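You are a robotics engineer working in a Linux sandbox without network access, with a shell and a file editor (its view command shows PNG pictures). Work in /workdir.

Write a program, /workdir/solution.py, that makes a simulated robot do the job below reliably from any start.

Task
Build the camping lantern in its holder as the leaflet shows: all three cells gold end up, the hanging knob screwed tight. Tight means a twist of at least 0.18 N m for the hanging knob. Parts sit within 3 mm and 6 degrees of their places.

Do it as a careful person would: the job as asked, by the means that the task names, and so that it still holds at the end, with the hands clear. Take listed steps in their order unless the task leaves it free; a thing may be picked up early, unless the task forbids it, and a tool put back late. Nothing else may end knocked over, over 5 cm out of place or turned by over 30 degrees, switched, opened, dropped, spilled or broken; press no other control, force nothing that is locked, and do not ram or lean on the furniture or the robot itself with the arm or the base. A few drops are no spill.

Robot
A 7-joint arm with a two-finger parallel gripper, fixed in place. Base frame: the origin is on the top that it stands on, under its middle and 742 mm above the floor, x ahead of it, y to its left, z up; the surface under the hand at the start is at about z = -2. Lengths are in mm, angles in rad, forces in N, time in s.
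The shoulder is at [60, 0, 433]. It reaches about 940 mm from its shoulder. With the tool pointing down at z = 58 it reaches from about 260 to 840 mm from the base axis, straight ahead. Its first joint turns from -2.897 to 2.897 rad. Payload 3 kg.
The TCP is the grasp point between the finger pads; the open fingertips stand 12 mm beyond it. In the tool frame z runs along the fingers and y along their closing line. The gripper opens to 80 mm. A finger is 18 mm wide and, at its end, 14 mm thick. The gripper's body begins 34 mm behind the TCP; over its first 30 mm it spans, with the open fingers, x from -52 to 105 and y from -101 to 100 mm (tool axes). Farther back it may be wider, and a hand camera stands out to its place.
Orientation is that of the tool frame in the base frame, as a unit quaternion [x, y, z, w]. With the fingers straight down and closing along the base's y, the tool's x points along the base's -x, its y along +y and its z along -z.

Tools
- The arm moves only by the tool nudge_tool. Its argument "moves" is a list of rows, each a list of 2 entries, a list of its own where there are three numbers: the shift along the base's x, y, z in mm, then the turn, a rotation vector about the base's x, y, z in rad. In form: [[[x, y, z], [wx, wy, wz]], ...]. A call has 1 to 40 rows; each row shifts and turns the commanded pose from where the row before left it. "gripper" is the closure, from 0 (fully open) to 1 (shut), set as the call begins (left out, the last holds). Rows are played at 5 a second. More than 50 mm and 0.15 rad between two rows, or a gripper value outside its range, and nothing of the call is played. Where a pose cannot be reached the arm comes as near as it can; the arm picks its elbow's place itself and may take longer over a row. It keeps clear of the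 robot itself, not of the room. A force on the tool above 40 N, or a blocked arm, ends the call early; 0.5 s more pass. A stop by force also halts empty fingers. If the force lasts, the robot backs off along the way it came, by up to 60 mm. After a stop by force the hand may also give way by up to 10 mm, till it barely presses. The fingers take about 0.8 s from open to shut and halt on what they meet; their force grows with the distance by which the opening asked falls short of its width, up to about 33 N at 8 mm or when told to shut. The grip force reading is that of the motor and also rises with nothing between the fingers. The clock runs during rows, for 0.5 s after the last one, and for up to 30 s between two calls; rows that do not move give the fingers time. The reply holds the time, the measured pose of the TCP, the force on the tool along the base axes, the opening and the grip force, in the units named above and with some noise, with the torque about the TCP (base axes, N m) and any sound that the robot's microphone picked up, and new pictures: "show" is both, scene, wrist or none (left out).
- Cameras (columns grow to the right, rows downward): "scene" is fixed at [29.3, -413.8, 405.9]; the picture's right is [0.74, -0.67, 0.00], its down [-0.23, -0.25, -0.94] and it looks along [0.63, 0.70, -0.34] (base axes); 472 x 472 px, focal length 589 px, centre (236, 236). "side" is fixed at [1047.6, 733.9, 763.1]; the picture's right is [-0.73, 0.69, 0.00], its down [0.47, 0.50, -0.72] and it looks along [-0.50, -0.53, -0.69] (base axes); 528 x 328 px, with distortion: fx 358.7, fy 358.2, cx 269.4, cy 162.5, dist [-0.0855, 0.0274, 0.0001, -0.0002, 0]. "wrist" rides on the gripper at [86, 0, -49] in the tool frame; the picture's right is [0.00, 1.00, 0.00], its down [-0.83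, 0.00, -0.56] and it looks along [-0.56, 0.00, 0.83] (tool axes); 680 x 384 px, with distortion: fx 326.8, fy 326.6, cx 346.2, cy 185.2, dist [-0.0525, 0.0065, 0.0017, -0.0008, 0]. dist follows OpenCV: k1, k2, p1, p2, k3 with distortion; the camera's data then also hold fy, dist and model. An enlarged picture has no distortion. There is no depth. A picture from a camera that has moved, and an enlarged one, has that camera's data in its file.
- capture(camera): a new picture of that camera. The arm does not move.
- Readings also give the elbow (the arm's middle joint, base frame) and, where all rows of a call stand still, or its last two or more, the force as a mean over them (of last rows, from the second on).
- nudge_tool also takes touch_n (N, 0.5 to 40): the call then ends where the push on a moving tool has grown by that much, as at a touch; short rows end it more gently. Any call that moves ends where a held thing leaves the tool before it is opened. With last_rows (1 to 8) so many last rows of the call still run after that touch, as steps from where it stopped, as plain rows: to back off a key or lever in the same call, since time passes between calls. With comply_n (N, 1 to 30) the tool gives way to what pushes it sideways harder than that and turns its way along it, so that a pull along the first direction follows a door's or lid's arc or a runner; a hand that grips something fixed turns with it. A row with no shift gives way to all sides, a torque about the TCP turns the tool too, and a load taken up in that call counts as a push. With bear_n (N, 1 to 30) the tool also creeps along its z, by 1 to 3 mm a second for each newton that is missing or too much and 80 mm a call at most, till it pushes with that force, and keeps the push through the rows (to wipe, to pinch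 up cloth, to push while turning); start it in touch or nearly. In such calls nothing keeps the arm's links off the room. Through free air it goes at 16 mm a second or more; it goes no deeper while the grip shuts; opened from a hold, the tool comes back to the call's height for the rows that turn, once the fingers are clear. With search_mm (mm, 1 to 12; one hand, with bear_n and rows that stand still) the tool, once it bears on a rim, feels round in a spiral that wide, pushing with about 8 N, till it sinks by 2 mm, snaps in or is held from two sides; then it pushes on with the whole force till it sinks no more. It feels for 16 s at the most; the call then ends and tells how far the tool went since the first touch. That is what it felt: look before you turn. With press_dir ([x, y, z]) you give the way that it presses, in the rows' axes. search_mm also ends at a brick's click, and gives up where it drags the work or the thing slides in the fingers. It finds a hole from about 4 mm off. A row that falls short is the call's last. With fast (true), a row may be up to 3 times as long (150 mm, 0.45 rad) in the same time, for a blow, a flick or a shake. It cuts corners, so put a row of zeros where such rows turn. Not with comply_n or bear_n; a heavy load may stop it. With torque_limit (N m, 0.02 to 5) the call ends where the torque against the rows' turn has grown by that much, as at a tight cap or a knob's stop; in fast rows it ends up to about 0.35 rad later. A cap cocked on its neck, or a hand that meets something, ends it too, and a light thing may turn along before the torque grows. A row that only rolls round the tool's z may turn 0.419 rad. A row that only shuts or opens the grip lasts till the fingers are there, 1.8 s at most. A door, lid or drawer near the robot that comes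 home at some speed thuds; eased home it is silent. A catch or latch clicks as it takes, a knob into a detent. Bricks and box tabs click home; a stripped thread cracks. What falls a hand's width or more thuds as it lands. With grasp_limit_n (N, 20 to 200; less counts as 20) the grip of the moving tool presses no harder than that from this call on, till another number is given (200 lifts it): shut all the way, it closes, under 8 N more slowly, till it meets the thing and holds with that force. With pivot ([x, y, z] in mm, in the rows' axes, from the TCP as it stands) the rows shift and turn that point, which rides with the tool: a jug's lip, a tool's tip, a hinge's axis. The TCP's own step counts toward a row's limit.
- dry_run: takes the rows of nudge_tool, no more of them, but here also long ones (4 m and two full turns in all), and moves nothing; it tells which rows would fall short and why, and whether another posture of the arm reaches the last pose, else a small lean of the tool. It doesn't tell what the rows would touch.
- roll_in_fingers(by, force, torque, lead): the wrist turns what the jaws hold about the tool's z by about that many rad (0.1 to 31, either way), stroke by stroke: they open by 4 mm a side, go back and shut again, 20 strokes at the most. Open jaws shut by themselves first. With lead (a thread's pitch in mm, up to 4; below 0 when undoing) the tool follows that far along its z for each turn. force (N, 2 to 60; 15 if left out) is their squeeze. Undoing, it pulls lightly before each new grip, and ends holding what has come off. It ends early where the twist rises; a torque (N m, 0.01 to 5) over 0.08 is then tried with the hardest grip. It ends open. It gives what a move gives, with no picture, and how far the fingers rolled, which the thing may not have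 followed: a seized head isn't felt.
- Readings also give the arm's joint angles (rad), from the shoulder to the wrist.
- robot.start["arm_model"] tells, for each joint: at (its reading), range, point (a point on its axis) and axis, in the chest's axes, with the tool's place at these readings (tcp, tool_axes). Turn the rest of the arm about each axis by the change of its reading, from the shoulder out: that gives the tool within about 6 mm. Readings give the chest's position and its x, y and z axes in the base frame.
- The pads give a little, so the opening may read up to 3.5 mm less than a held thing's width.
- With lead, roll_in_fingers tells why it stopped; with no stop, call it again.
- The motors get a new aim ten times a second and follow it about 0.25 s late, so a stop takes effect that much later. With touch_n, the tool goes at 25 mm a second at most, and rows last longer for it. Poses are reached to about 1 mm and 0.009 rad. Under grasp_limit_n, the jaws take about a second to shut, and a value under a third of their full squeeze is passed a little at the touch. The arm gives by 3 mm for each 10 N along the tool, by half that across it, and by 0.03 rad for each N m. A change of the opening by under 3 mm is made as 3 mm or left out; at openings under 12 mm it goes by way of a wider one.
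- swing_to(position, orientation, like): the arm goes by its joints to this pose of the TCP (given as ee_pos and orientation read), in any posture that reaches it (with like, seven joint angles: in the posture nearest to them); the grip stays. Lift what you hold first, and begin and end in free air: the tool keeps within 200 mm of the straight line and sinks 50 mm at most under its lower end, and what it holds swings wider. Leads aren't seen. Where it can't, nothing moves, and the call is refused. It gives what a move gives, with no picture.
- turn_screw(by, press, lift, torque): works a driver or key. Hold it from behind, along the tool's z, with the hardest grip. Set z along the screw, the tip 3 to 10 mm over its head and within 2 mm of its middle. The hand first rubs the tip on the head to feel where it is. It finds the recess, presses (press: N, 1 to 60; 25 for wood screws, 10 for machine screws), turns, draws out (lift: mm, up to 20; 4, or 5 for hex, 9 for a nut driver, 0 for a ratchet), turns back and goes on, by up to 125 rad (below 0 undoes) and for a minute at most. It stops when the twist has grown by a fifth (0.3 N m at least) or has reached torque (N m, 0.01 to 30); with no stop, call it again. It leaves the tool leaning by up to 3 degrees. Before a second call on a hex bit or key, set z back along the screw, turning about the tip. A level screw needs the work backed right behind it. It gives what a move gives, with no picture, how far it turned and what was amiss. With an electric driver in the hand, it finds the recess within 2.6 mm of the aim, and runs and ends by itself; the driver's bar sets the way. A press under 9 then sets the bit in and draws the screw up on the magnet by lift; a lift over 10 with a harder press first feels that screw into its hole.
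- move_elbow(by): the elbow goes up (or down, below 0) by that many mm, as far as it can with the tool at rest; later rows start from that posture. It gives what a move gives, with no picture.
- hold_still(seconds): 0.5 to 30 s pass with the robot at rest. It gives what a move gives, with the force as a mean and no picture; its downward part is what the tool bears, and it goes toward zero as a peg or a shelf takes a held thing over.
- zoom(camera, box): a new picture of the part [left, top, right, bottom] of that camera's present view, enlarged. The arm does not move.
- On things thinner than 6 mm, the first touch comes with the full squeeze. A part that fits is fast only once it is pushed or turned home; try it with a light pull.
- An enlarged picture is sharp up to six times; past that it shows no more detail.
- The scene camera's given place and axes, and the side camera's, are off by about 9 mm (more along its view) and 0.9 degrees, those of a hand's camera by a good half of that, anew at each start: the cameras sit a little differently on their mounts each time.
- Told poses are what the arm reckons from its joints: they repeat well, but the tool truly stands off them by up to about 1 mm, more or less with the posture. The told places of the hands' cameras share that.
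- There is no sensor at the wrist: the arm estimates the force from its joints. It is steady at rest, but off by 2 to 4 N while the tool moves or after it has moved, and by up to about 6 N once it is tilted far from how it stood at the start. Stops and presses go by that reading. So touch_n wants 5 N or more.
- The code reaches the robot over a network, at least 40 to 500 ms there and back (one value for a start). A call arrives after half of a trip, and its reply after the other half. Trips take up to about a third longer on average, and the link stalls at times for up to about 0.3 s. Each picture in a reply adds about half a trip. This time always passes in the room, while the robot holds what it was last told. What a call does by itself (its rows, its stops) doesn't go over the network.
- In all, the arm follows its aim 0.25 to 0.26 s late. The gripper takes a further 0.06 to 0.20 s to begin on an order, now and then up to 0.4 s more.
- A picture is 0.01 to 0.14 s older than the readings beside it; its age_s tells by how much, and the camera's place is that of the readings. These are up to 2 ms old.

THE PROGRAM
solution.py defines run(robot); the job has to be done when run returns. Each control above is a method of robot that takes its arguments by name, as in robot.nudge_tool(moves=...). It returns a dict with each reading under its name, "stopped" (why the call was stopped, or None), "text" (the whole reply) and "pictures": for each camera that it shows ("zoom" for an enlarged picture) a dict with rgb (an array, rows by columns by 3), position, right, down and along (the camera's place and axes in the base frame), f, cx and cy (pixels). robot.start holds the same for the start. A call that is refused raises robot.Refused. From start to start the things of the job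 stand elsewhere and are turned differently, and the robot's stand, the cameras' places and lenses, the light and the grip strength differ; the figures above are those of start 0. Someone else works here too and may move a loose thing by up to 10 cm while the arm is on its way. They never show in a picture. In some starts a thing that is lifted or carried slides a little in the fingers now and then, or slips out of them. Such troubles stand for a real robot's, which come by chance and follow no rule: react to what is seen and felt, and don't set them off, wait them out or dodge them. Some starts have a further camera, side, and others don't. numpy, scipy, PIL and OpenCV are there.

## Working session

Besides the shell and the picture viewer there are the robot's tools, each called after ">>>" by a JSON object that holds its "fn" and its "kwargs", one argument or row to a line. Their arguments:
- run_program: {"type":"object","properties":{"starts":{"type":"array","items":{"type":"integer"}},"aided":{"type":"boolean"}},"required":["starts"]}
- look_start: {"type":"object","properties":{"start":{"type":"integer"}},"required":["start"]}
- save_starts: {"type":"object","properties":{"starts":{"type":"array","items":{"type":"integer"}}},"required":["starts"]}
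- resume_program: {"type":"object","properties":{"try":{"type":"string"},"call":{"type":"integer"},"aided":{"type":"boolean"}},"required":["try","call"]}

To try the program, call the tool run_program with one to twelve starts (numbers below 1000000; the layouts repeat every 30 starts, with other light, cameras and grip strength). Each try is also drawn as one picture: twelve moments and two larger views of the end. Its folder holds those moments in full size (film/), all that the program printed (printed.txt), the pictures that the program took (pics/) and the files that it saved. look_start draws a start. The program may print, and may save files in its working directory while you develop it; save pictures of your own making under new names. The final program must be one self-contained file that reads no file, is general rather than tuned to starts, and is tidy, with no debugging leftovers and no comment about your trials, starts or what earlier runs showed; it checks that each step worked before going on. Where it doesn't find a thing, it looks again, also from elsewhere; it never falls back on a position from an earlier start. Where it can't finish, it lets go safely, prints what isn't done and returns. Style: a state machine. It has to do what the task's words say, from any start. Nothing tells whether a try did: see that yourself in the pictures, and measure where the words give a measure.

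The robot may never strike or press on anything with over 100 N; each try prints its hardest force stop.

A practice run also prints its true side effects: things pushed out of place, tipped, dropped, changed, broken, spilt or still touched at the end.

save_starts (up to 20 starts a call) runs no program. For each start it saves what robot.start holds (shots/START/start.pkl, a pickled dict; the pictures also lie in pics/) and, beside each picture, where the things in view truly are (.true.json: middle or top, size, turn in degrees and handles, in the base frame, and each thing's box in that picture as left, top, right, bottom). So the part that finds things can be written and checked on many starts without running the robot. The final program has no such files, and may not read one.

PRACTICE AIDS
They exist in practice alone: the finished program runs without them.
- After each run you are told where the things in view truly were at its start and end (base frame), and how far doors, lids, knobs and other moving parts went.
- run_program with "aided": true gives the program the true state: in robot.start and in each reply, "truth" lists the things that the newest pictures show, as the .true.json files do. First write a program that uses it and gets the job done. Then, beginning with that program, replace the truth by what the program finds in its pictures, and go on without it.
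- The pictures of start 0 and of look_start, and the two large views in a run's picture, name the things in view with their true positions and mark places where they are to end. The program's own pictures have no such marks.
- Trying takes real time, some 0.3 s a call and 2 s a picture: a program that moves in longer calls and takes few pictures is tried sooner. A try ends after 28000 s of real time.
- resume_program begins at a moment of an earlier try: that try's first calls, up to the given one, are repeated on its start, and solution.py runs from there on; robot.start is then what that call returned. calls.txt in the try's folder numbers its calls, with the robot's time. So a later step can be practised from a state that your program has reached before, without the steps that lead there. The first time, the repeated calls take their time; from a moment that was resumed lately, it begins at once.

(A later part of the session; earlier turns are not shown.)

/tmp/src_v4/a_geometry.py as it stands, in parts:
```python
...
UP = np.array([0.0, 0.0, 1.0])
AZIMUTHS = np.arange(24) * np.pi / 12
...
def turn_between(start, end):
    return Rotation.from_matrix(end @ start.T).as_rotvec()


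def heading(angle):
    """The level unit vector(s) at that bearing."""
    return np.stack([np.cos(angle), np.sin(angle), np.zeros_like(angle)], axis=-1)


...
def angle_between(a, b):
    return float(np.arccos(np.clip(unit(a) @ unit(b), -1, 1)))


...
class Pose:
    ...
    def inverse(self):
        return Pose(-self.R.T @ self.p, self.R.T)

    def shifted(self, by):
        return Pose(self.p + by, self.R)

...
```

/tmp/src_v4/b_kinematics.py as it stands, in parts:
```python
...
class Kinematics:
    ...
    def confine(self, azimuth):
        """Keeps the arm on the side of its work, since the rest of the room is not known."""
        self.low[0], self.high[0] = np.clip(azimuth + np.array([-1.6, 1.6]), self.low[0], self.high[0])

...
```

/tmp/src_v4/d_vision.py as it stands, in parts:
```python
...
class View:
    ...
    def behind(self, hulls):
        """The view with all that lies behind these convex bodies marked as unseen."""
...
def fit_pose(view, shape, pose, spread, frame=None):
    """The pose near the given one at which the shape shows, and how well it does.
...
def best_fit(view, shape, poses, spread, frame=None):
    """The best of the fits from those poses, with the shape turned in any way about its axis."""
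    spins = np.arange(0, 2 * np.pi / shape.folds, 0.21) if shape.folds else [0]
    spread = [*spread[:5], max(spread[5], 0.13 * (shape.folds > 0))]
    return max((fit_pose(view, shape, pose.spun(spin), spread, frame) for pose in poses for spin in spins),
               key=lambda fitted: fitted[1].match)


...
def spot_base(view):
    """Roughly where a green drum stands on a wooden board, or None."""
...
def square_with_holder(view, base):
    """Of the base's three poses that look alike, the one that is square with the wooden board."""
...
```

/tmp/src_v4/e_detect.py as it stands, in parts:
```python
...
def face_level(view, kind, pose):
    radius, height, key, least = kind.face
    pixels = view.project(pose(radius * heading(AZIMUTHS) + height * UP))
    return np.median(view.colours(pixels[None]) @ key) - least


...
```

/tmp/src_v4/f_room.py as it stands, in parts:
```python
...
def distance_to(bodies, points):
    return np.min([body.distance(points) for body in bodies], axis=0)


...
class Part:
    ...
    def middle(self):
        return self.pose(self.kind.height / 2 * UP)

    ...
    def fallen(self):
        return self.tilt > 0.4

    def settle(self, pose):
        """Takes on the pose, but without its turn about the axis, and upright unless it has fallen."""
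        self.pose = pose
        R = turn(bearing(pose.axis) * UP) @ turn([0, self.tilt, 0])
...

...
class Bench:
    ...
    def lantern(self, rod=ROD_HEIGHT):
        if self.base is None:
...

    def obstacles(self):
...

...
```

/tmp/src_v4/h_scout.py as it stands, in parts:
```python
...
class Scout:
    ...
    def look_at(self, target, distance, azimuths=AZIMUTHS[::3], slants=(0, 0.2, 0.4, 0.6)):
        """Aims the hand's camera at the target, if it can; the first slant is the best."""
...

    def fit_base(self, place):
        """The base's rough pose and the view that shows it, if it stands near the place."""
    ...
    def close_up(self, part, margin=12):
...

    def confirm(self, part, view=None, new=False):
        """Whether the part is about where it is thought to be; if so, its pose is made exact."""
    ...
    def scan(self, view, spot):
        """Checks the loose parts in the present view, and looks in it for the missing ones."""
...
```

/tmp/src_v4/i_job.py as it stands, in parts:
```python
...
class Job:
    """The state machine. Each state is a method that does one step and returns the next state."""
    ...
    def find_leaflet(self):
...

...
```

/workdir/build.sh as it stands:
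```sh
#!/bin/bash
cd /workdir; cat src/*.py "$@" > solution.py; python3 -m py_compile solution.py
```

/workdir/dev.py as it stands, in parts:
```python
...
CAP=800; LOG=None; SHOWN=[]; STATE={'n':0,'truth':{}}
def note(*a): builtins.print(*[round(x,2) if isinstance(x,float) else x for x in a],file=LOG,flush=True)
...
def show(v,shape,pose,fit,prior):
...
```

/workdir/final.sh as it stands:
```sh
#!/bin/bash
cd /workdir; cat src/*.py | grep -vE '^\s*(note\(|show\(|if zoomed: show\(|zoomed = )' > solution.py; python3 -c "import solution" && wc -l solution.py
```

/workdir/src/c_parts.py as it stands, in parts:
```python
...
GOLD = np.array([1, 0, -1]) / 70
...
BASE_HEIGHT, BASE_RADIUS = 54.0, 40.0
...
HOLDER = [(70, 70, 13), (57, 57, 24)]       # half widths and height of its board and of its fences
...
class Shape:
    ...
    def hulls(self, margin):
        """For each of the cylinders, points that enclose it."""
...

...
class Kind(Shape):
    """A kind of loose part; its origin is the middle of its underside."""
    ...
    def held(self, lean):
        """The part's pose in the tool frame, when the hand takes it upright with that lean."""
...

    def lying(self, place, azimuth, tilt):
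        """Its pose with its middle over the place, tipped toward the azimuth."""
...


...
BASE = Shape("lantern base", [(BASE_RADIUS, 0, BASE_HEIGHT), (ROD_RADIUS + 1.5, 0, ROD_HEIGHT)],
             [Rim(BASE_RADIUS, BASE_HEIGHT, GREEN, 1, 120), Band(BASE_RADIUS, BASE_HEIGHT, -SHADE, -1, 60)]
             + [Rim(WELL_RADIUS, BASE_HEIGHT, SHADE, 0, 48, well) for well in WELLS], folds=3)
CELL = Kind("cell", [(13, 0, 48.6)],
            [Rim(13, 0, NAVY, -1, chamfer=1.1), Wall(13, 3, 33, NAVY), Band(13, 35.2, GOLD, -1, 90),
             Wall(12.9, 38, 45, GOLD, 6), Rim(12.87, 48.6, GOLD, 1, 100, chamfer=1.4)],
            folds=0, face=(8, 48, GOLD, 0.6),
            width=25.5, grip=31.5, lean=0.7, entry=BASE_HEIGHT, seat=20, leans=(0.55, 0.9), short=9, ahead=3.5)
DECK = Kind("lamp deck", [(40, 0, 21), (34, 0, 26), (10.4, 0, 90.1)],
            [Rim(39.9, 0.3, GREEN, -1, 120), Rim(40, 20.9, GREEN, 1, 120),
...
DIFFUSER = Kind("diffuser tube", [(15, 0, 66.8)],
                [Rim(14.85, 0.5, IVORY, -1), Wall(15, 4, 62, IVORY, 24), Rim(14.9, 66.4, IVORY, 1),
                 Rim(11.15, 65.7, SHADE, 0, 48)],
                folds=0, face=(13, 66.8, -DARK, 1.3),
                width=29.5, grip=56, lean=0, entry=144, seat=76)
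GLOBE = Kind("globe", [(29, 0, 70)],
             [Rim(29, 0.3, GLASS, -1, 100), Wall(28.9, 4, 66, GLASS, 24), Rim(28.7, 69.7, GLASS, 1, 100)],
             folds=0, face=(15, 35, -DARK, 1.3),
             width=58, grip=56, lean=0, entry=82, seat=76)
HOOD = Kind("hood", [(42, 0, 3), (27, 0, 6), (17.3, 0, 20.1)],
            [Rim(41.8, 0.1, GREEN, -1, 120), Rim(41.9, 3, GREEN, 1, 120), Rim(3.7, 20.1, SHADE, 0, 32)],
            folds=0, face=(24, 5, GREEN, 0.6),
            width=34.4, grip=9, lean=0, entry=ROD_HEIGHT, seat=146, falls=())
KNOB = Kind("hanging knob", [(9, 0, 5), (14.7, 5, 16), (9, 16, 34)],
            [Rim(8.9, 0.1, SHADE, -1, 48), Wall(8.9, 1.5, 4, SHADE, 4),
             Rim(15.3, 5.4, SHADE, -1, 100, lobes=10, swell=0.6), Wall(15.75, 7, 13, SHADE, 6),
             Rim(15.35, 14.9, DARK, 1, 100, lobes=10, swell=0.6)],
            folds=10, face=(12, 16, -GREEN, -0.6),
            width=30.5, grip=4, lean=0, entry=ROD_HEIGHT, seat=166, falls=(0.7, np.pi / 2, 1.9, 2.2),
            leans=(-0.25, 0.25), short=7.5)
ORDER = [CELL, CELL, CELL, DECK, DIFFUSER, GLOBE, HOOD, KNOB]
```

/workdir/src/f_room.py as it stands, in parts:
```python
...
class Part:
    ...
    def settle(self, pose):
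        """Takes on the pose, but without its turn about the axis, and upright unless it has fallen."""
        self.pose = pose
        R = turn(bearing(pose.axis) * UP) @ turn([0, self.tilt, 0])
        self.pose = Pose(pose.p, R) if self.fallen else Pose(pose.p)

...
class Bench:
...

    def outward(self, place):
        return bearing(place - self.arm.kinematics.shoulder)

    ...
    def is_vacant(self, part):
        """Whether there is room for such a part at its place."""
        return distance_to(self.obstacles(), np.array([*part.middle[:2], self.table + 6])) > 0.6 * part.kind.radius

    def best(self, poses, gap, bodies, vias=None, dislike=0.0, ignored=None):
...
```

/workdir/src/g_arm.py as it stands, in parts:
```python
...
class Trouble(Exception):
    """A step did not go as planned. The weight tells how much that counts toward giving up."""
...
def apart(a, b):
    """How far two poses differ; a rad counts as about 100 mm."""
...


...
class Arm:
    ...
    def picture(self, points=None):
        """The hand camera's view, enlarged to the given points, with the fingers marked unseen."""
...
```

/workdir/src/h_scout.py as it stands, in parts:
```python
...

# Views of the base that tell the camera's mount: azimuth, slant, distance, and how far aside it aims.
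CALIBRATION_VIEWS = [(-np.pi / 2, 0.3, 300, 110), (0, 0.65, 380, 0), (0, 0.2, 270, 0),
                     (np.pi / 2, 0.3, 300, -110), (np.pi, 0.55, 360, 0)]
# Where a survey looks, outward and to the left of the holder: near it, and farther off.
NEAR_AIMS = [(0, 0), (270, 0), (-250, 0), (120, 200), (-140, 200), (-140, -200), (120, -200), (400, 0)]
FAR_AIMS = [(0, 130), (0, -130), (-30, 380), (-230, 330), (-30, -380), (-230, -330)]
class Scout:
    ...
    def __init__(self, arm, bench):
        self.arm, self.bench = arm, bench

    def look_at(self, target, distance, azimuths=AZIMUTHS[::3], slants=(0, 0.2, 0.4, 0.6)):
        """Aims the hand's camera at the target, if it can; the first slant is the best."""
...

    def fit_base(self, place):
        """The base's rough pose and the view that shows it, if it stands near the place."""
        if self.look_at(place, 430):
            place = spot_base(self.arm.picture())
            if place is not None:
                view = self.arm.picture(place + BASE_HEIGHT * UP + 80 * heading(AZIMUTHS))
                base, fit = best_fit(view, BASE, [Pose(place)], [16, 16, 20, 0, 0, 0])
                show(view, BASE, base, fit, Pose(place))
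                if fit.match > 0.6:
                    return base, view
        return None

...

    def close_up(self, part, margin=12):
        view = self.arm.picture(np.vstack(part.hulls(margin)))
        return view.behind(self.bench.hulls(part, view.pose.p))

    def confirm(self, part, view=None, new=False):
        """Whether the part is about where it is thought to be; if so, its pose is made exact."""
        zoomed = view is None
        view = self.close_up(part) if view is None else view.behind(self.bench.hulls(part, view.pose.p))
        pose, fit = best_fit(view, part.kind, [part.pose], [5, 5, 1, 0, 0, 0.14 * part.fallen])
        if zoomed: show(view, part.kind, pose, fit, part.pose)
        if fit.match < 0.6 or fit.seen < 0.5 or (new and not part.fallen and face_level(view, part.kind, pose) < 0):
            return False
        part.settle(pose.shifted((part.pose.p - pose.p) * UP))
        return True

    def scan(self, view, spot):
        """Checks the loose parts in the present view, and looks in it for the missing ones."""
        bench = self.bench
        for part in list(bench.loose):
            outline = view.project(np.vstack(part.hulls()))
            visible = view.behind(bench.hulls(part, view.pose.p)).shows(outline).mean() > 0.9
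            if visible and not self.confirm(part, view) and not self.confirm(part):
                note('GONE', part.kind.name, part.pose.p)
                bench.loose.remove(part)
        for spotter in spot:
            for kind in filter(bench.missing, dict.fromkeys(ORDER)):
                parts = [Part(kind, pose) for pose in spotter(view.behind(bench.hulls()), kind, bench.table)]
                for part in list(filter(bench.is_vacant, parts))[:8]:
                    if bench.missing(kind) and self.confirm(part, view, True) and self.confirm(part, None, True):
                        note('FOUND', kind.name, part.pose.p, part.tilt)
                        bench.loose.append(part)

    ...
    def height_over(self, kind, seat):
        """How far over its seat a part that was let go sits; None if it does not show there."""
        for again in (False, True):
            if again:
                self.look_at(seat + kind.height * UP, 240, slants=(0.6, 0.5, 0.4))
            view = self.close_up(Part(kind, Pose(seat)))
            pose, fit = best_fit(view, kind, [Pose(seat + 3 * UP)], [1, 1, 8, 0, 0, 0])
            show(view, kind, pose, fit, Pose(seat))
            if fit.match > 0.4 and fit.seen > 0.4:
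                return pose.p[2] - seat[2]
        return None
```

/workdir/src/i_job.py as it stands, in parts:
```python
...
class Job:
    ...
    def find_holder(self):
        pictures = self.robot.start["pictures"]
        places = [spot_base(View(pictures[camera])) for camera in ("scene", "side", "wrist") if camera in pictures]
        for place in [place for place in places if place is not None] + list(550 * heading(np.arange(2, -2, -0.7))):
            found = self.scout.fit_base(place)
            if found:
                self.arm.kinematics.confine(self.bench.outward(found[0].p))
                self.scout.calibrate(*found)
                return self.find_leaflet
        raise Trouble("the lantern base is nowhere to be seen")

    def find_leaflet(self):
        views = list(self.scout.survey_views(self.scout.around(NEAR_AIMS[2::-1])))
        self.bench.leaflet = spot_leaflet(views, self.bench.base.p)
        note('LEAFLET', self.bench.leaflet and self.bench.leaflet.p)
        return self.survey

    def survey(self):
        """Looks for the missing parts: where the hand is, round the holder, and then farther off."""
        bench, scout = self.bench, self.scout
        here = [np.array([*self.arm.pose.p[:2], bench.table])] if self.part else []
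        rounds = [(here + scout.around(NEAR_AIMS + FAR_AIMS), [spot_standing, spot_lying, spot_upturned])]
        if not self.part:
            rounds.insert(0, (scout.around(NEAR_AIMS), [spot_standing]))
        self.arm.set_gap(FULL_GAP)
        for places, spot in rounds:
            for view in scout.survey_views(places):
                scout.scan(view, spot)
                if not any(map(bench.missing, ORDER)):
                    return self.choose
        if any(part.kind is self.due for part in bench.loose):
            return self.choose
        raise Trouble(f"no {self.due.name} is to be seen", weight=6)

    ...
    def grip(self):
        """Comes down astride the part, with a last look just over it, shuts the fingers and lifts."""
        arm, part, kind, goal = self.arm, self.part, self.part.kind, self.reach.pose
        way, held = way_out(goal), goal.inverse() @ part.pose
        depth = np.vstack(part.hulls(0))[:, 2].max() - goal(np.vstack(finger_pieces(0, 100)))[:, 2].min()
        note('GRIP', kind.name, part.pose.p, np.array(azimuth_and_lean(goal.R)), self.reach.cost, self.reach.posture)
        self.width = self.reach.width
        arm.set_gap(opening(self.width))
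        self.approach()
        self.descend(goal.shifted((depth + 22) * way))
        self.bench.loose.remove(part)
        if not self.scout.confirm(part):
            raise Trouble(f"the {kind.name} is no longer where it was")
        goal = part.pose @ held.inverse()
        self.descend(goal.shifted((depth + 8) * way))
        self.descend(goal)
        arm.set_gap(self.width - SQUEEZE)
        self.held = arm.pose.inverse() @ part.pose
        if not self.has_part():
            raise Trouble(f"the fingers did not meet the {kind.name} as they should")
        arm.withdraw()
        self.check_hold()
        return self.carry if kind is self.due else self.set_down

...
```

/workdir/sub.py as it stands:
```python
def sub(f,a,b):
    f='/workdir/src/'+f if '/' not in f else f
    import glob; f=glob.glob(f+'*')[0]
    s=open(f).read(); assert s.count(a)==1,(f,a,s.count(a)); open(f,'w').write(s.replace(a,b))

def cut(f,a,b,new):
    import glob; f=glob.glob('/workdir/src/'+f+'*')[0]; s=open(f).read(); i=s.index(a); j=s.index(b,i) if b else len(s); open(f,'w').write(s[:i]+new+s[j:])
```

View /tmp/o.jpg

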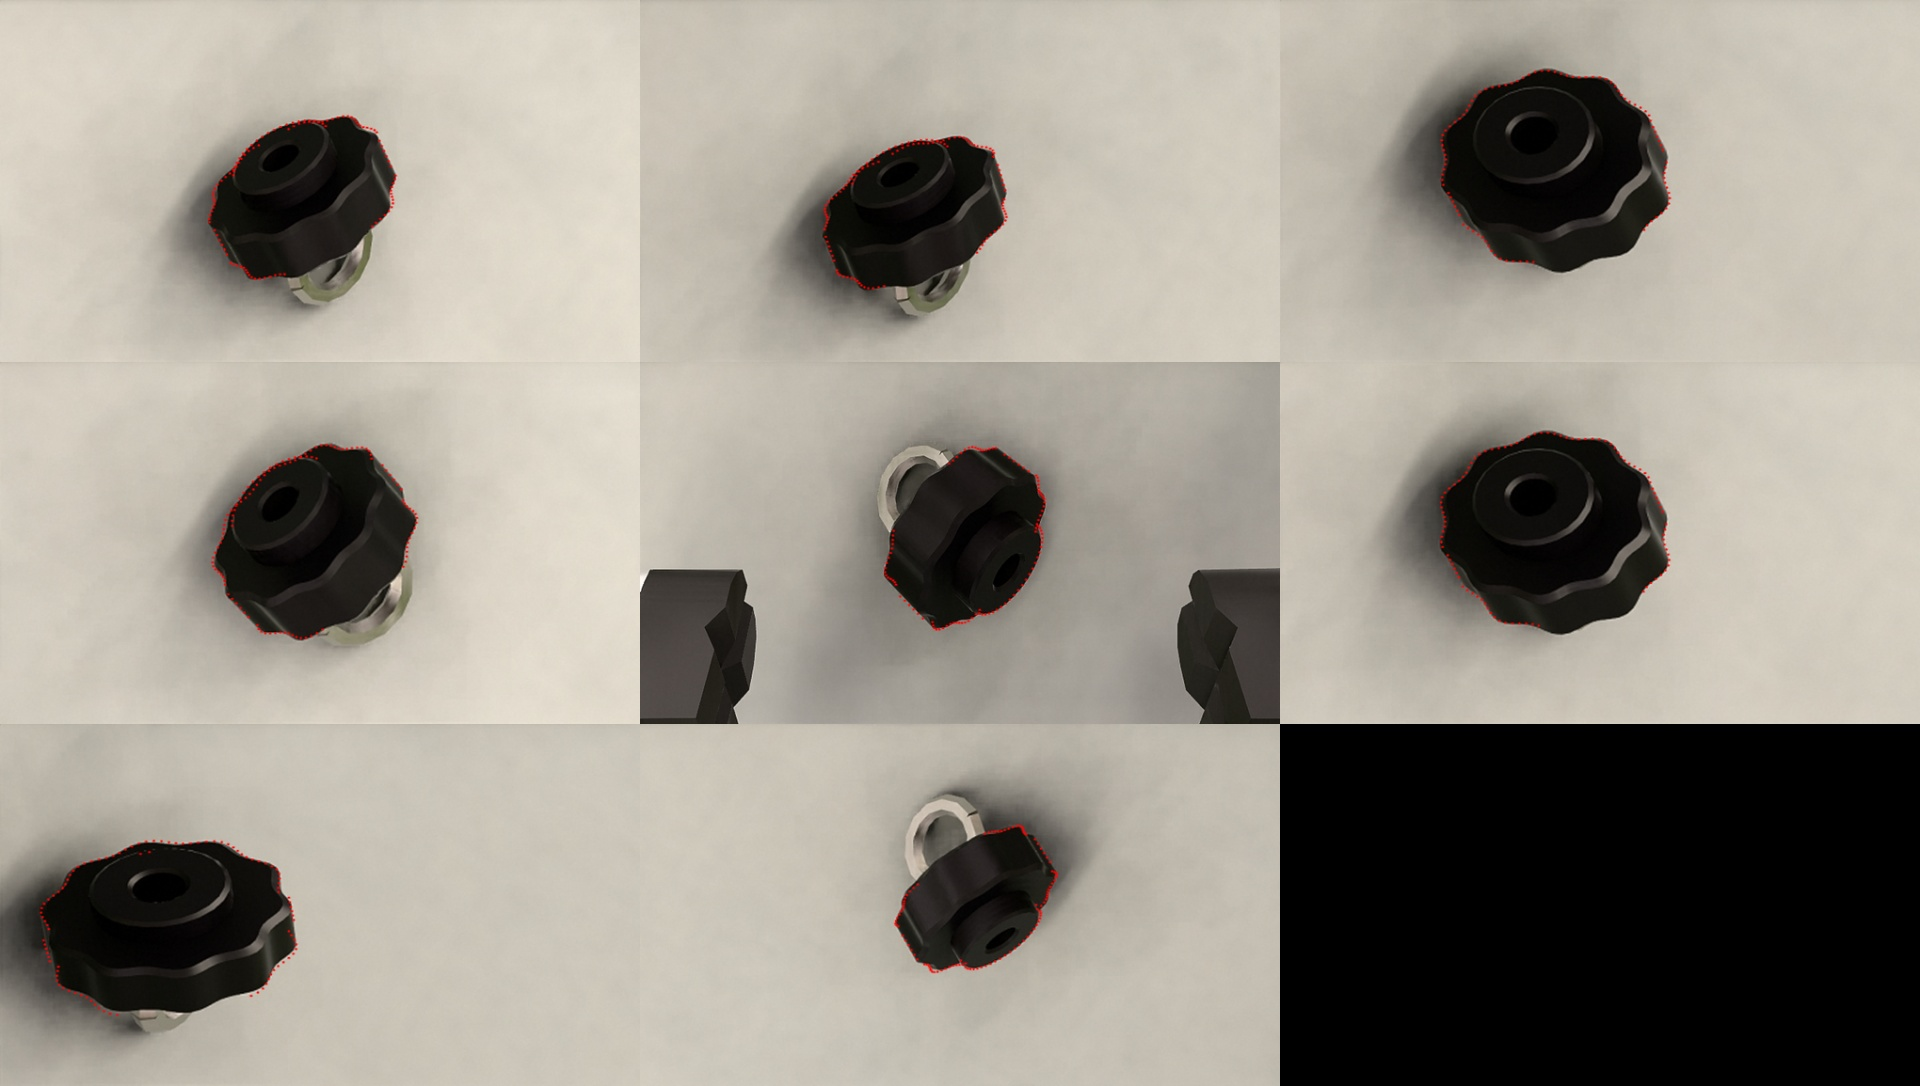

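```bash
cd /workdir && cat > e2.py <<'E'
from sub import *
sub('c_','falls=(0.7, np.pi / 2, 1.9, 2.2)','falls=(0.7, np.pi / 2, 2.1)')
sub('f_','''        """Takes on the pose, but without its turn about the axis, and upright unless it has fallen."""''',
'''        """Takes on the pose, but without its turn about the axis, and upright if it nearly is."""''')
sub('f_','Pose(pose.p, R) if self.fallen else Pose(pose.p)','Pose(pose.p, R) if self.tilt > 0.09 else Pose(pose.p)')
sub('f_','''        """Whether there is room for such a part at its place."""
        return distance_to(self.obstacles(), np.array([*part.middle[:2], self.table + 6])) > 0.6 * part.kind.radius
''','''        """Whether there is room for such a part at its place; it may overlap the holder."""
        bodies = [body for body in self.obstacles() if getattr(body, "half", None) not in HOLDER]
        return distance_to(bodies, self.under(part.middle) + 6 * UP) > 0.6 * part.kind.radius

    def other_rests(self, part):
        """How else a part may rest at its place: the knob in any of its ways, others propped on the holder."""
        kind, place = part.kind, self.under(part.middle)
        if kind is KNOB:
            tilts = kind.falls
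        else:
            tilts = (0.17, 0.34) if not part.fallen and distance_to(self.lantern(), place) < kind.radius else ()
        return [Pose(place), part.pose] + [kind.lying(place, way, tilt) for tilt in tilts for way in AZIMUTHS[::2]]
''')
sub('f_','''    def outward(self, place):''','''    def under(self, point):
        return np.array([point[0], point[1], self.table])

    def outward(self, place):''')
sub('i_','here = [np.array([*self.arm.pose.p[:2], bench.table])] if self.part else []','here = [bench.under(self.arm.pose.p)] if self.part else []')
cut('h_','    def confirm(self','    def scan(self','''    def glimpse(self, part, view):
        """How well the part shows in a wide view, about where it is thought to be; and its pose there."""
        view = view.behind(self.bench.hulls(part, view.pose.p))
        pose, fit = best_fit(view, part.kind, [part.pose], [5, 5, 1, 0, 0, 0.14 * part.fallen])
        return pose.shifted((part.pose.p - pose.p) * UP), fit.match * (fit.seen > 0.5)

''') if False else None
cut('h_','    def confirm(self','    def scan(self','''    def confirm(self, part, view=None, new=False):
        """Whether the part shows about where it is thought to be; if so, its pose is made exact.

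        Without a view, it takes a close-up, which also tells whether the part rests in another way.
        """
        kind, close = part.kind, view is None
        view = self.close_up(part) if close else view.behind(self.bench.hulls(part, view.pose.p))
        pose, fit = best_fit(view, kind, [part.pose], [5, 5, 1, 0, 0, 0.14 * part.fallen])
        pose = pose.shifted((part.pose.p - pose.p) * UP)
        if close and 0.25 < fit.match < (0.85 if kind is KNOB else 0.6):
            other, other_fit = best_fit(view, kind, self.bench.other_rests(part), [6, 6, 2, 0.1, 0.1, 0.27])
            note('  other rests %.2f -> %.2f tilt %.2f' % (fit.match, other_fit.match, angle_between(other.axis, UP)))
            if other_fit.match > max(fit.match + 0.05, 0.7):
                pose, fit = other, other_fit
        if close: show(view, kind, pose, fit, part.pose)
        if fit.match < (0.5 if new and not close else 0.6) or fit.seen < 0.5:
            return False
        part.settle(pose)
        return not new or part.fallen or face_level(view, kind, pose) > 0

''')
sub('h_','''            pose, fit = best_fit(view, kind, [Pose(seat + 3 * UP)], [1, 1, 8, 0, 0, 0])
''','''            pose, fit = best_fit(view, shape, [Pose(seat + 3 * UP)], [1.5, 1.5, 8, 0, 0, 0])
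''')
sub('h_','''        for again in (False, True):
''','''        shape = CELL_HEAD if kind is CELL else kind
        for again in (False, True):
''')
sub('c_','''DECK = Kind(''','''CELL_HEAD = replace(CELL, edges=[edge for edge in CELL.edges if edge.key is GOLD])     # what shows over a well
DECK = Kind(''')
# two-stage calibration
cut('h_','# Views of the base that tell','# Where a survey looks','''# Views of the base that tell the camera's mount: azimuth, slant, distance, and how far aside it aims.
HIGH_VIEWS = [(-np.pi / 2, 0.3, 300, 110), (0, 0.65, 380, 0), (0, 0.2, 270, 0),
              (np.pi / 2, 0.3, 300, -110), (np.pi, 0.55, 360, 0)]
LOW_VIEWS = [(-0.9, 1.0, 290, 0), (0, 1.0, 290, 0), (0.9, 1.0, 290, 0)]
''')
sub('h_','''        self.arm, self.bench = arm, bench
''','''        self.arm, self.bench = arm, bench
        self.sightings = []     # views of the base, each with the base's pose as it shows there
''')
cut('h_','    def fit_base(self','    def close_up(','''    def sight_base(self, place):
        """Whether the base stands near the place; if so, that is its first sighting."""
        place = spot_base(self.arm.picture()) if self.look_at(place, 430) else None
        if place is None:
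            return False
        view = self.arm.picture(place + BASE_HEIGHT * UP + 80 * heading(AZIMUTHS))
        base, fit = best_fit(view, BASE, [Pose(place)], [16, 16, 20, 0, 0, 0])
        show(view, BASE, base, fit, Pose(place))
        if fit.match > 0.6:
            self.sightings = [(view, base)]
            self.arm.kinematics.confine(self.bench.outward(base.p))
        return fit.match > 0.6

    def calibrate(self, outlooks):
        """Measures the base and the camera's mount, from these further views and the earlier ones."""
        arm, (first, base) = self.arm, self.sightings[0]
        top, outward = base.p + BASE_HEIGHT * UP, self.bench.outward(base.p)
        for azimuth, slant, distance, aside in outlooks:
            target = top + aside * heading(outward + azimuth + np.pi / 2)
            if self.look_at(target, distance, outward + azimuth + np.array([0, -0.2, 0.2]), [slant]):
                view = arm.picture(top + 62 * heading(AZIMUTHS))
                seen, fit = fit_pose(view, BASE, base, [16, 16, 16, 0, 0, 0.13])
                note('  calview', fit.match, seen.p)
                if fit.match > 0.5:
                    self.sightings.append((view, seen))
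        mount, base, fit = calibrate(*zip(*self.sightings))
        note('CAL', fit.x[:3], fit.x[3:6] * 1000, base.p, fit.match)
        if len(self.sightings) < 4 or fit.match < 0.7:
            raise Trouble("the views of the base do not agree")
        first = copy(first)
        arm.mount, first.pose = mount, first.told @ mount
        self.bench.base = square_with_holder(first, base)

''')
sub('i_','''            found = self.scout.fit_base(place)
            if found:
                self.arm.kinematics.confine(self.bench.outward(found[0].p))
                self.scout.calibrate(*found)
''','''            if self.scout.sight_base(place):
                self.scout.calibrate(HIGH_VIEWS)
''')
sub('i_','''    def find_leaflet(self):
''','''    def find_leaflet(self):
        """Once the leaflet's place is known, the hand can go low for more views of the base."""
''')
sub('i_','''        return self.survey

    def survey(self):''','''        if self.bench.leaflet:
            self.scout.calibrate(LOW_VIEWS)
        return self.survey

    def survey(self):''')
sub('i_','''        goal = part.pose @ held.inverse()
''','''        if apart(goal, part.pose @ held.inverse()) > 35:
            self.bench.loose.append(part)
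            return self.choose
        goal = part.pose @ held.inverse()
''') if False else None
E
python3 e2.py; sed -i "s/if zoomed: show\\\\(|zoomed = /if close: show\\\\(/" final.sh; cat final.sh; cat slips.sh; grep -h "left the tool" runs/02[34]*/log.txt | cut -c1-80; for f in $(grep -l "left the tool" runs/02[34]*/log.txt); do grep -h '^CAL' $f | sed 's/.*\] \[//'; done
```

```text
#!/bin/bash
cd /workdir; cat src/*.py | grep -vE '^\s*(note\(|show\(|if close: show\()' > solution.py; python3 -c "import solution" && wc -l solution.py
#!/bin/bash
for f in "$@"; do awk -v f=${f##*start} '/^GRIP/{g=$0} /^   #.*left the tool/{l=$0; w=1} /^(FOUND|VERIFY)/{ if(w){ split(g,a,"]"); split(l,b,"]"); sub(/.*\[/,"",b[1]); print f, a[1] "]" a[2] "] at [" b[1] "] ->", $0; w=0}}' $f/log.txt; done | sed 's/  */ /g; s/\([0-9][0-9]\)\.[0-9]*/\1/g'
   #61 nudge 7  t82 [679.7  41.1 149.7] F [ 0.5 -0.7 -1.1] g 20.1  heard: thud |
TROUBLE the way up ended early (stopped in row 7: the held thing left the tool; 
   #153 nudge 7  t246 [304.7 741.8 171.1] F [ 0.3 -0.4 -0.3] g 16.1  stopped in 
TROUBLE the way up ended early (stopped in row 6: the held thing left the tool; 
   #108 swing 0  t177 [ 18.8 435.2 150.5] F [ 0.9 -0.7 -0.7] g 19.5 dq0.03 heard
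TROUBLE a swing ended early (the held thing left the tool; the commanded pose is
   #215 nudge 7  t361 [ 17.9 436.5 125.1] F [ 1.2 -0.1 -1.1] g 53.8  stopped in 
TROUBLE the way up ended early (stopped in row 5: the held thing left the tool; 
   #270 nudge 7  t449 [ 17.9 435.5 155.5] F [ 0.   0.8 -0.9] g 54.4  stopped in 
TROUBLE the way up ended early (stopped in row 7: the held thing left the tool; 
   #365 nudge 7  t605 [ 18.9 469.2  95.2] F [ 0.8 -2.3 -1.2] g 53.8  stopped in 
TROUBLE the way up ended early (stopped in row 5: the held thing left the tool; 
   #445 nudge 6  t730 [ 48.8 554.8  99.8] F [-0.5  2.1 -1.1] g 26.6  stopped in 
TROUBLE the way up ended early (stopped in row 6: the held thing left the tool; 
   #63 nudge 14 {'touch_n': 8} t86 [418.7 271.6 134.6] F [-1.9  1.5 -0.4] g 20.2
TROUBLE the way down is not free (stopped in row 7: the held thing left the tool
   #258 swing 0  t435 [478.5 151.2 289. ] F [-0.2  3.  -0.5] g 54.0 dq0.04 heard
TROUBLE a swing ended early (the held thing left the tool; the commanded pose is
   #145 swing 0  t238 [399.3 345.3 194.4] F [ 1.6 -1.9 -0.5] g 19.4 dq0.25 heard
TROUBLE a swing ended early (the held thing left the tool; the commanded pose is
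   #263 nudge 7  t454 [575.8  85.6 146.1] F [ 1.9 -0.6 -0.1] g 53.7  stopped in 
TROUBLE the way up ended early (stopped in row 6: the held thing left the tool; 
   #74 nudge 7  t134 [460.5 469.8  99.9] F [ 3.1  0.5 -0.9] g 21.8  stopped in r
TROUBLE the way up ended early (stopped in row 5: the held thing left the tool; 
   #231 nudge 6  t478 [361.3 464.8 170.7] F [ 0.4 -0.3 -1.3] g 25.3  stopped in 
TROUBLE the way up ended early (stopped in row 6: the held thing left the tool; 
   #135 swing 0  t203 [392.4 144.5 193.7] F [ 1.3  1.1 -0.7] g 21.4 dq0.18 heard
TROUBLE a swing ended early (the held thing left the tool; the commanded pose is
   #69 nudge 7  t93 [ 294.3 -573.   123.1] F [-1.7  2.4 -1. ] g 21.6  stopped in
TROUBLE the way up ended early (stopped in row 6: the held thing left the tool; 
528.18 134.79  -7.11] 0.99
327.96 463.12  -6.79] 0.99
191.61 535.98  -9.24] 0.98
465.58 275.71  -4.3 ] 0.98
448.08 272.28  -5.38] 0.98
240.85 557.23  -6.85] 0.98
512.85 163.33  -9.51] 0.9
 172.13 -501.72   -0.97] 0.98
```

```bash
cd /workdir && cat > e2.py <<'E'
from sub import *
sub('i_','''        goal = part.pose @ held.inverse()
''','''        goal = part.pose @ held.inverse()
        if np.linalg.norm(turn_between(self.reach.pose.R, goal.R)) > 0.25:      # it rests in another way
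            self.bench.loose.append(part)
            return self.choose
''')
E
python3 e2.py
cat > dev_x.py <<'E'

MODES=['topple']; SALT=1; CAP=600
_init2=Job.__init__
def init2(job,robot):
    _init2(job,robot); ORDER[:]=[KNOB,CELL,CELL,CELL,DECK,DIFFUSER,GLOBE,HOOD]; COUNT[KNOB]=-2
Job.__init__=init2
E
./build.sh dev.py dev_drop2.py dev_x.py; cat story.sh
```

```text
#!/bin/bash
for f in "$@"; do echo == $f; grep -E 'DROPPED|TROUBLE|FOUND|GRIP|SETDOWN' $f/log.txt | awk '/^GRIP/{g=1} g' | sed 's/DROPPED/D/; s/TROUBLE //; s/\.0\b//g; s/FOUND \(.*\) \[.*\]/F \1/; s/GRIP \([a-z ]*\) \[[^]]*\] \[ *[^ ]* *\([^]]*\)\].*/G \1 \2/; s/SETDOWN.*/S/; s/lamp //; s/hanging //; s/ tube//; s/stopped in row//; s/the //g' | cut -c1-48 | uniq | paste -sd'|' | cut -c1-1300; done
```

>>> {"fn": "run_program", "kwargs": {
  "starts": [54,58,41,51,30,35],
  "aided": true
}}

```text
start 54: the program ran to its end; ended at 572 s after 285 calls; force stops 0; side effects: pressed on wall s with the arm or base; picture: runs/029_start54/film.png
truly, at the start (base frame, mm): large cell middle [152.0, 655.0, 15.0], turned -120.0 degrees; large cell middle [387.0, 733.0, 15.0], turned -170.0 degrees; large cell middle [330.0, 637.0, 15.0], turned -140.0 degrees; lamp deck middle [283.0, 751.0, 35.0], turned -33.0 degrees; diffuser tube middle [433.0, 611.0, 24.0], turned -77.0 degrees; lantern globe middle [189.0, 408.0, 25.0], turned 8.0 degrees; lantern hood middle [41.0, 600.0, 0.0], turned -149.0 degrees; hanging knob middle [55.0, 479.0, 7.0], turned -158.0 degrees; lantern leaflet middle [494.0, 328.0, 123.0], turned -129.0 degrees; lantern base middle [256.0, 563.0, 84.0], turned -133.0 degrees
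truly, at the end (base frame, mm): large cell middle [152.0, 655.0, 15.0], turned -120.0 degrees; large cell middle [387.0, 733.0, 15.0], turned -170.0 degrees; large cell middle [330.0, 637.0, 15.0], turned -140.0 degrees; lamp deck middle [283.0, 751.0, 35.0], turned -33.0 degrees; diffuser tube middle [433.0, 611.0, 24.0], turned -77.0 degrees; lantern globe middle [189.0, 408.0, 25.0], turned 8.0 degrees; lantern hood middle [41.0, 600.0, 0.0], turned -149.0 degrees; hanging knob middle [338.0, 415.0, 5.0], turned -151.0 degrees; lantern leaflet middle [494.0, 328.0, 123.0], turned -129.0 degrees; lantern base middle [255.0, 563.0, 84.0], turned -133.0 degrees
mode topple

start 58: the program ran to its end; ended at 1512 s after 600 calls; force stops 0; side effects: hl knob on the floor; picture: runs/029_start58/film.png
truly, at the start (base frame, mm): large cell middle [565.0, 514.0, 16.0], turned 33.0 degrees; large cell middle [714.0, 298.0, 16.0], turned 111.0 degrees; large cell middle [657.0, 384.0, 16.0], turned -56.0 degrees; lamp deck middle [662.0, 481.0, 36.0], turned -109.0 degrees; diffuser tube middle [358.0, 423.0, 24.0], turned 61.0 degrees; lantern globe middle [310.0, 248.0, 26.0], turned 127.0 degrees; lantern hood middle [560.0, 215.0, 1.0], turned 117.0 degrees; hanging knob middle [274.0, 474.0, 8.0], turned 150.0 degrees; lantern base middle [518.0, 366.0, 84.0], turned -176.0 degrees; lantern leaflet middle [525.0, 29.0, 124.0], turned -176.0 degrees
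truly, at the end (base frame, mm): large cell middle [565.0, 514.0, 16.0], turned 33.0 degrees; large cell middle [714.0, 298.0, 16.0], turned 111.0 degrees; large cell middle [657.0, 384.0, 16.0], turned -56.0 degrees; lamp deck middle [662.0, 481.0, 36.0], turned -109.0 degrees; diffuser tube middle [358.0, 423.0, 24.0], turned 61.0 degrees; lantern globe middle [310.0, 248.0, 26.0], turned 127.0 degrees; lantern hood middle [560.0, 215.0, 1.0], turned 117.0 degrees; hanging knob middle [873.0, 948.0, -734.0], turned -111.0 degrees; lantern base middle [518.0, 366.0, 84.0], turned -176.0 degrees
mode topple
      ~~~~~~~~~~^^^^^^^^^^^^^^^
  File "solution.py", line 1221, in swing
    self.read(self.robot.swing_to(position=pose.p.tolist(), like=posture.tolist(),
              ~~~~~~~~~~~~~~~~~~~^^^^^^^^^^^^^^^^^^^^^^^^^^^^^^^^^^^^^^^^^^^^^^^^^
                                  orientation=Rotation.from_matrix(pose.R).as_quat().tolist()))
                                  ^^^^^^^^^^^^^^^^^^^^^^^^^^^^^^^^^^^^^^^^^^^^^^^^^^^^^^^^^^^^
  File "solution.py", line 1727, in call
    if STATE['n']>CAP: raise RuntimeError('dev cap')
                       ^^^^^^^^^^^^^^^^^^^^^^^^^^^^^
RuntimeError: dev cap

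start 41: the program ran to its end; ended at 603 s after 349 calls; force stops 0; side effects: none; picture: runs/029_start41/film.png
truly, at the start (base frame, mm): large cell middle [578.0, 273.0, 20.0], turned 98.0 degrees; large cell middle [285.0, 193.0, 20.0], turned 10.0 degrees; large cell middle [246.0, 346.0, 20.0], turned 111.0 degrees; lamp deck middle [150.0, 397.0, 40.0], turned -90.0 degrees; diffuser tube middle [308.0, 310.0, 28.0], turned 94.0 degrees; lantern globe middle [575.0, 86.0, 30.0], turned -43.0 degrees; lantern hood middle [773.0, 319.0, 5.0], turned 159.0 degrees; hanging knob middle [490.0, 404.0, 12.0], turned 164.0 degrees; lantern base middle [447.0, 272.0, 88.0], turned 1.0 degrees
truly, at the end (base frame, mm): large cell middle [578.0, 273.0, 20.0], turned 98.0 degrees; large cell middle [285.0, 193.0, 20.0], turned 10.0 degrees; large cell middle [246.0, 346.0, 20.0], turned 111.0 degrees; lamp deck middle [150.0, 397.0, 40.0], turned -90.0 degrees; diffuser tube middle [308.0, 310.0, 28.0], turned 94.0 degrees; lantern globe middle [589.0, 130.0, 30.0], turned -48.0 degrees; lantern hood middle [773.0, 319.0, 5.0], turned 159.0 degrees; hanging knob middle [448.0, 118.0, 12.0], turned -61.0 degrees; lantern base middle [448.0, 273.0, 88.0], turned 1.0 degrees
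mode topple

start 51: the program ran to its end; ended at 524 s after 360 calls; force stops 0; side effects: none; picture: runs/029_start51/film.png
truly, at the start (base frame, mm): large cell middle [393.0, 148.0, 16.0], turned 68.0 degrees; large cell middle [215.0, 46.0, 16.0], turned 25.0 degrees; large cell middle [376.0, 287.0, 16.0], turned 176.0 degrees; lamp deck middle [251.0, 201.0, 36.0], turned 169.0 degrees; diffuser tube middle [622.0, 263.0, 24.0], turned -2.0 degrees; lantern globe middle [738.0, 265.0, 26.0], turned 96.0 degrees; lantern hood middle [691.0, 160.0, 1.0], turned -99.0 degrees; hanging knob middle [663.0, -53.0, 8.0], turned 23.0 degrees; lantern leaflet middle [490.0, 497.0, 123.0], turned 2.0 degrees; lantern base middle [514.0, 163.0, 84.0], turned -4.0 degrees
truly, at the end (base frame, mm): large cell middle [393.0, 148.0, 16.0], turned 68.0 degrees; large cell middle [215.0, 46.0, 16.0], turned 25.0 degrees; large cell middle [376.0, 287.0, 16.0], turned 176.0 degrees; lamp deck middle [251.0, 201.0, 36.0], turned 169.0 degrees; diffuser tube middle [622.0, 263.0, 24.0], turned -2.0 degrees; lantern globe middle [738.0, 265.0, 26.0], turned 96.0 degrees; lantern hood middle [691.0, 160.0, 1.0], turned -99.0 degrees; hanging knob middle [496.0, 0.0, 6.0], turned 6.0 degrees; lantern base middle [514.0, 164.0, 84.0], turned -4.0 degrees
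mode topple

start 30: the program ran to its end; ended at 479 s after 276 calls; force stops 0; side effects: none; picture: runs/029_start30/film.png
truly, at the start (base frame, mm): large cell middle [377.0, 231.0, 16.0], turned -133.0 degrees; large cell middle [693.0, 408.0, 16.0], turned -146.0 degrees; large cell middle [786.0, 293.0, 16.0], turned 38.0 degrees; lamp deck middle [819.0, 400.0, 36.0], turned -56.0 degrees; diffuser tube middle [586.0, 15.0, 24.0], turned -30.0 degrees; lantern globe middle [710.0, 133.0, 26.0], turned 167.0 degrees; lantern hood middle [462.0, -50.0, 1.0], turned 159.0 degrees; hanging knob middle [325.0, 154.0, 8.0], turned -39.0 degrees; lantern base middle [602.0, 216.0, 84.0], turned -140.0 degrees; lantern leaflet middle [879.0, 22.0, 124.0], turned -147.0 degrees
truly, at the end (base frame, mm): large cell middle [377.0, 231.0, 16.0], turned -133.0 degrees; large cell middle [693.0, 408.0, 16.0], turned -146.0 degrees; large cell middle [786.0, 293.0, 16.0], turned 38.0 degrees; lamp deck middle [819.0, 400.0, 36.0], turned -56.0 degrees; diffuser tube middle [586.0, 15.0, 24.0], turned -30.0 degrees; lantern globe middle [710.0, 133.0, 26.0], turned 167.0 degrees; lantern hood middle [462.0, -50.0, 1.0], turned 159.0 degrees; hanging knob middle [461.0, 356.0, 8.0], turned 124.0 degrees; lantern base middle [602.0, 216.0, 84.0], turned -140.0 degrees
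mode topple

start 35: the program ran to its end; ended at 440 s after 313 calls; force stops 0; side effects: none; picture: runs/029_start35/film.png
truly, at the start (base frame, mm): large cell middle [610.0, -145.0, 22.0], turned -52.0 degrees; large cell middle [521.0, -361.0, 22.0], turned 85.0 degrees; large cell middle [640.0, -310.0, 22.0], turned -125.0 degrees; lamp deck middle [713.0, -430.0, 43.0], turned -102.0 degrees; diffuser tube middle [619.0, 24.0, 31.0], turned -147.0 degrees; lantern globe middle [421.0, 109.0, 32.0], turned 1.0 degrees; lantern hood middle [439.0, -306.0, 7.0], turned 136.0 degrees; hanging knob middle [419.0, -18.0, 14.0], turned 86.0 degrees; lantern leaflet middle [376.0, -478.0, 130.0], turned 134.0 degrees; lantern base middle [526.0, -209.0, 91.0], turned 137.0 degrees
truly, at the end (base frame, mm): large cell middle [524.0, -10.0, 22.0], turned -157.0 degrees; large cell middle [521.0, -361.0, 22.0], turned 85.0 degrees; large cell middle [640.0, -310.0, 22.0], turned -125.0 degrees; lamp deck middle [713.0, -430.0, 43.0], turned -102.0 degrees; diffuser tube middle [619.0, 24.0, 31.0], turned -147.0 degrees; lantern globe middle [421.0, 109.0, 32.0], turned 1.0 degrees; lantern hood middle [439.0, -306.0, 7.0], turned 136.0 degrees; hanging knob middle [594.0, -117.0, 14.0], turned -83.0 degrees; lantern base middle [526.0, -209.0, 91.0], turned 137.0 degrees
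mode topple
```

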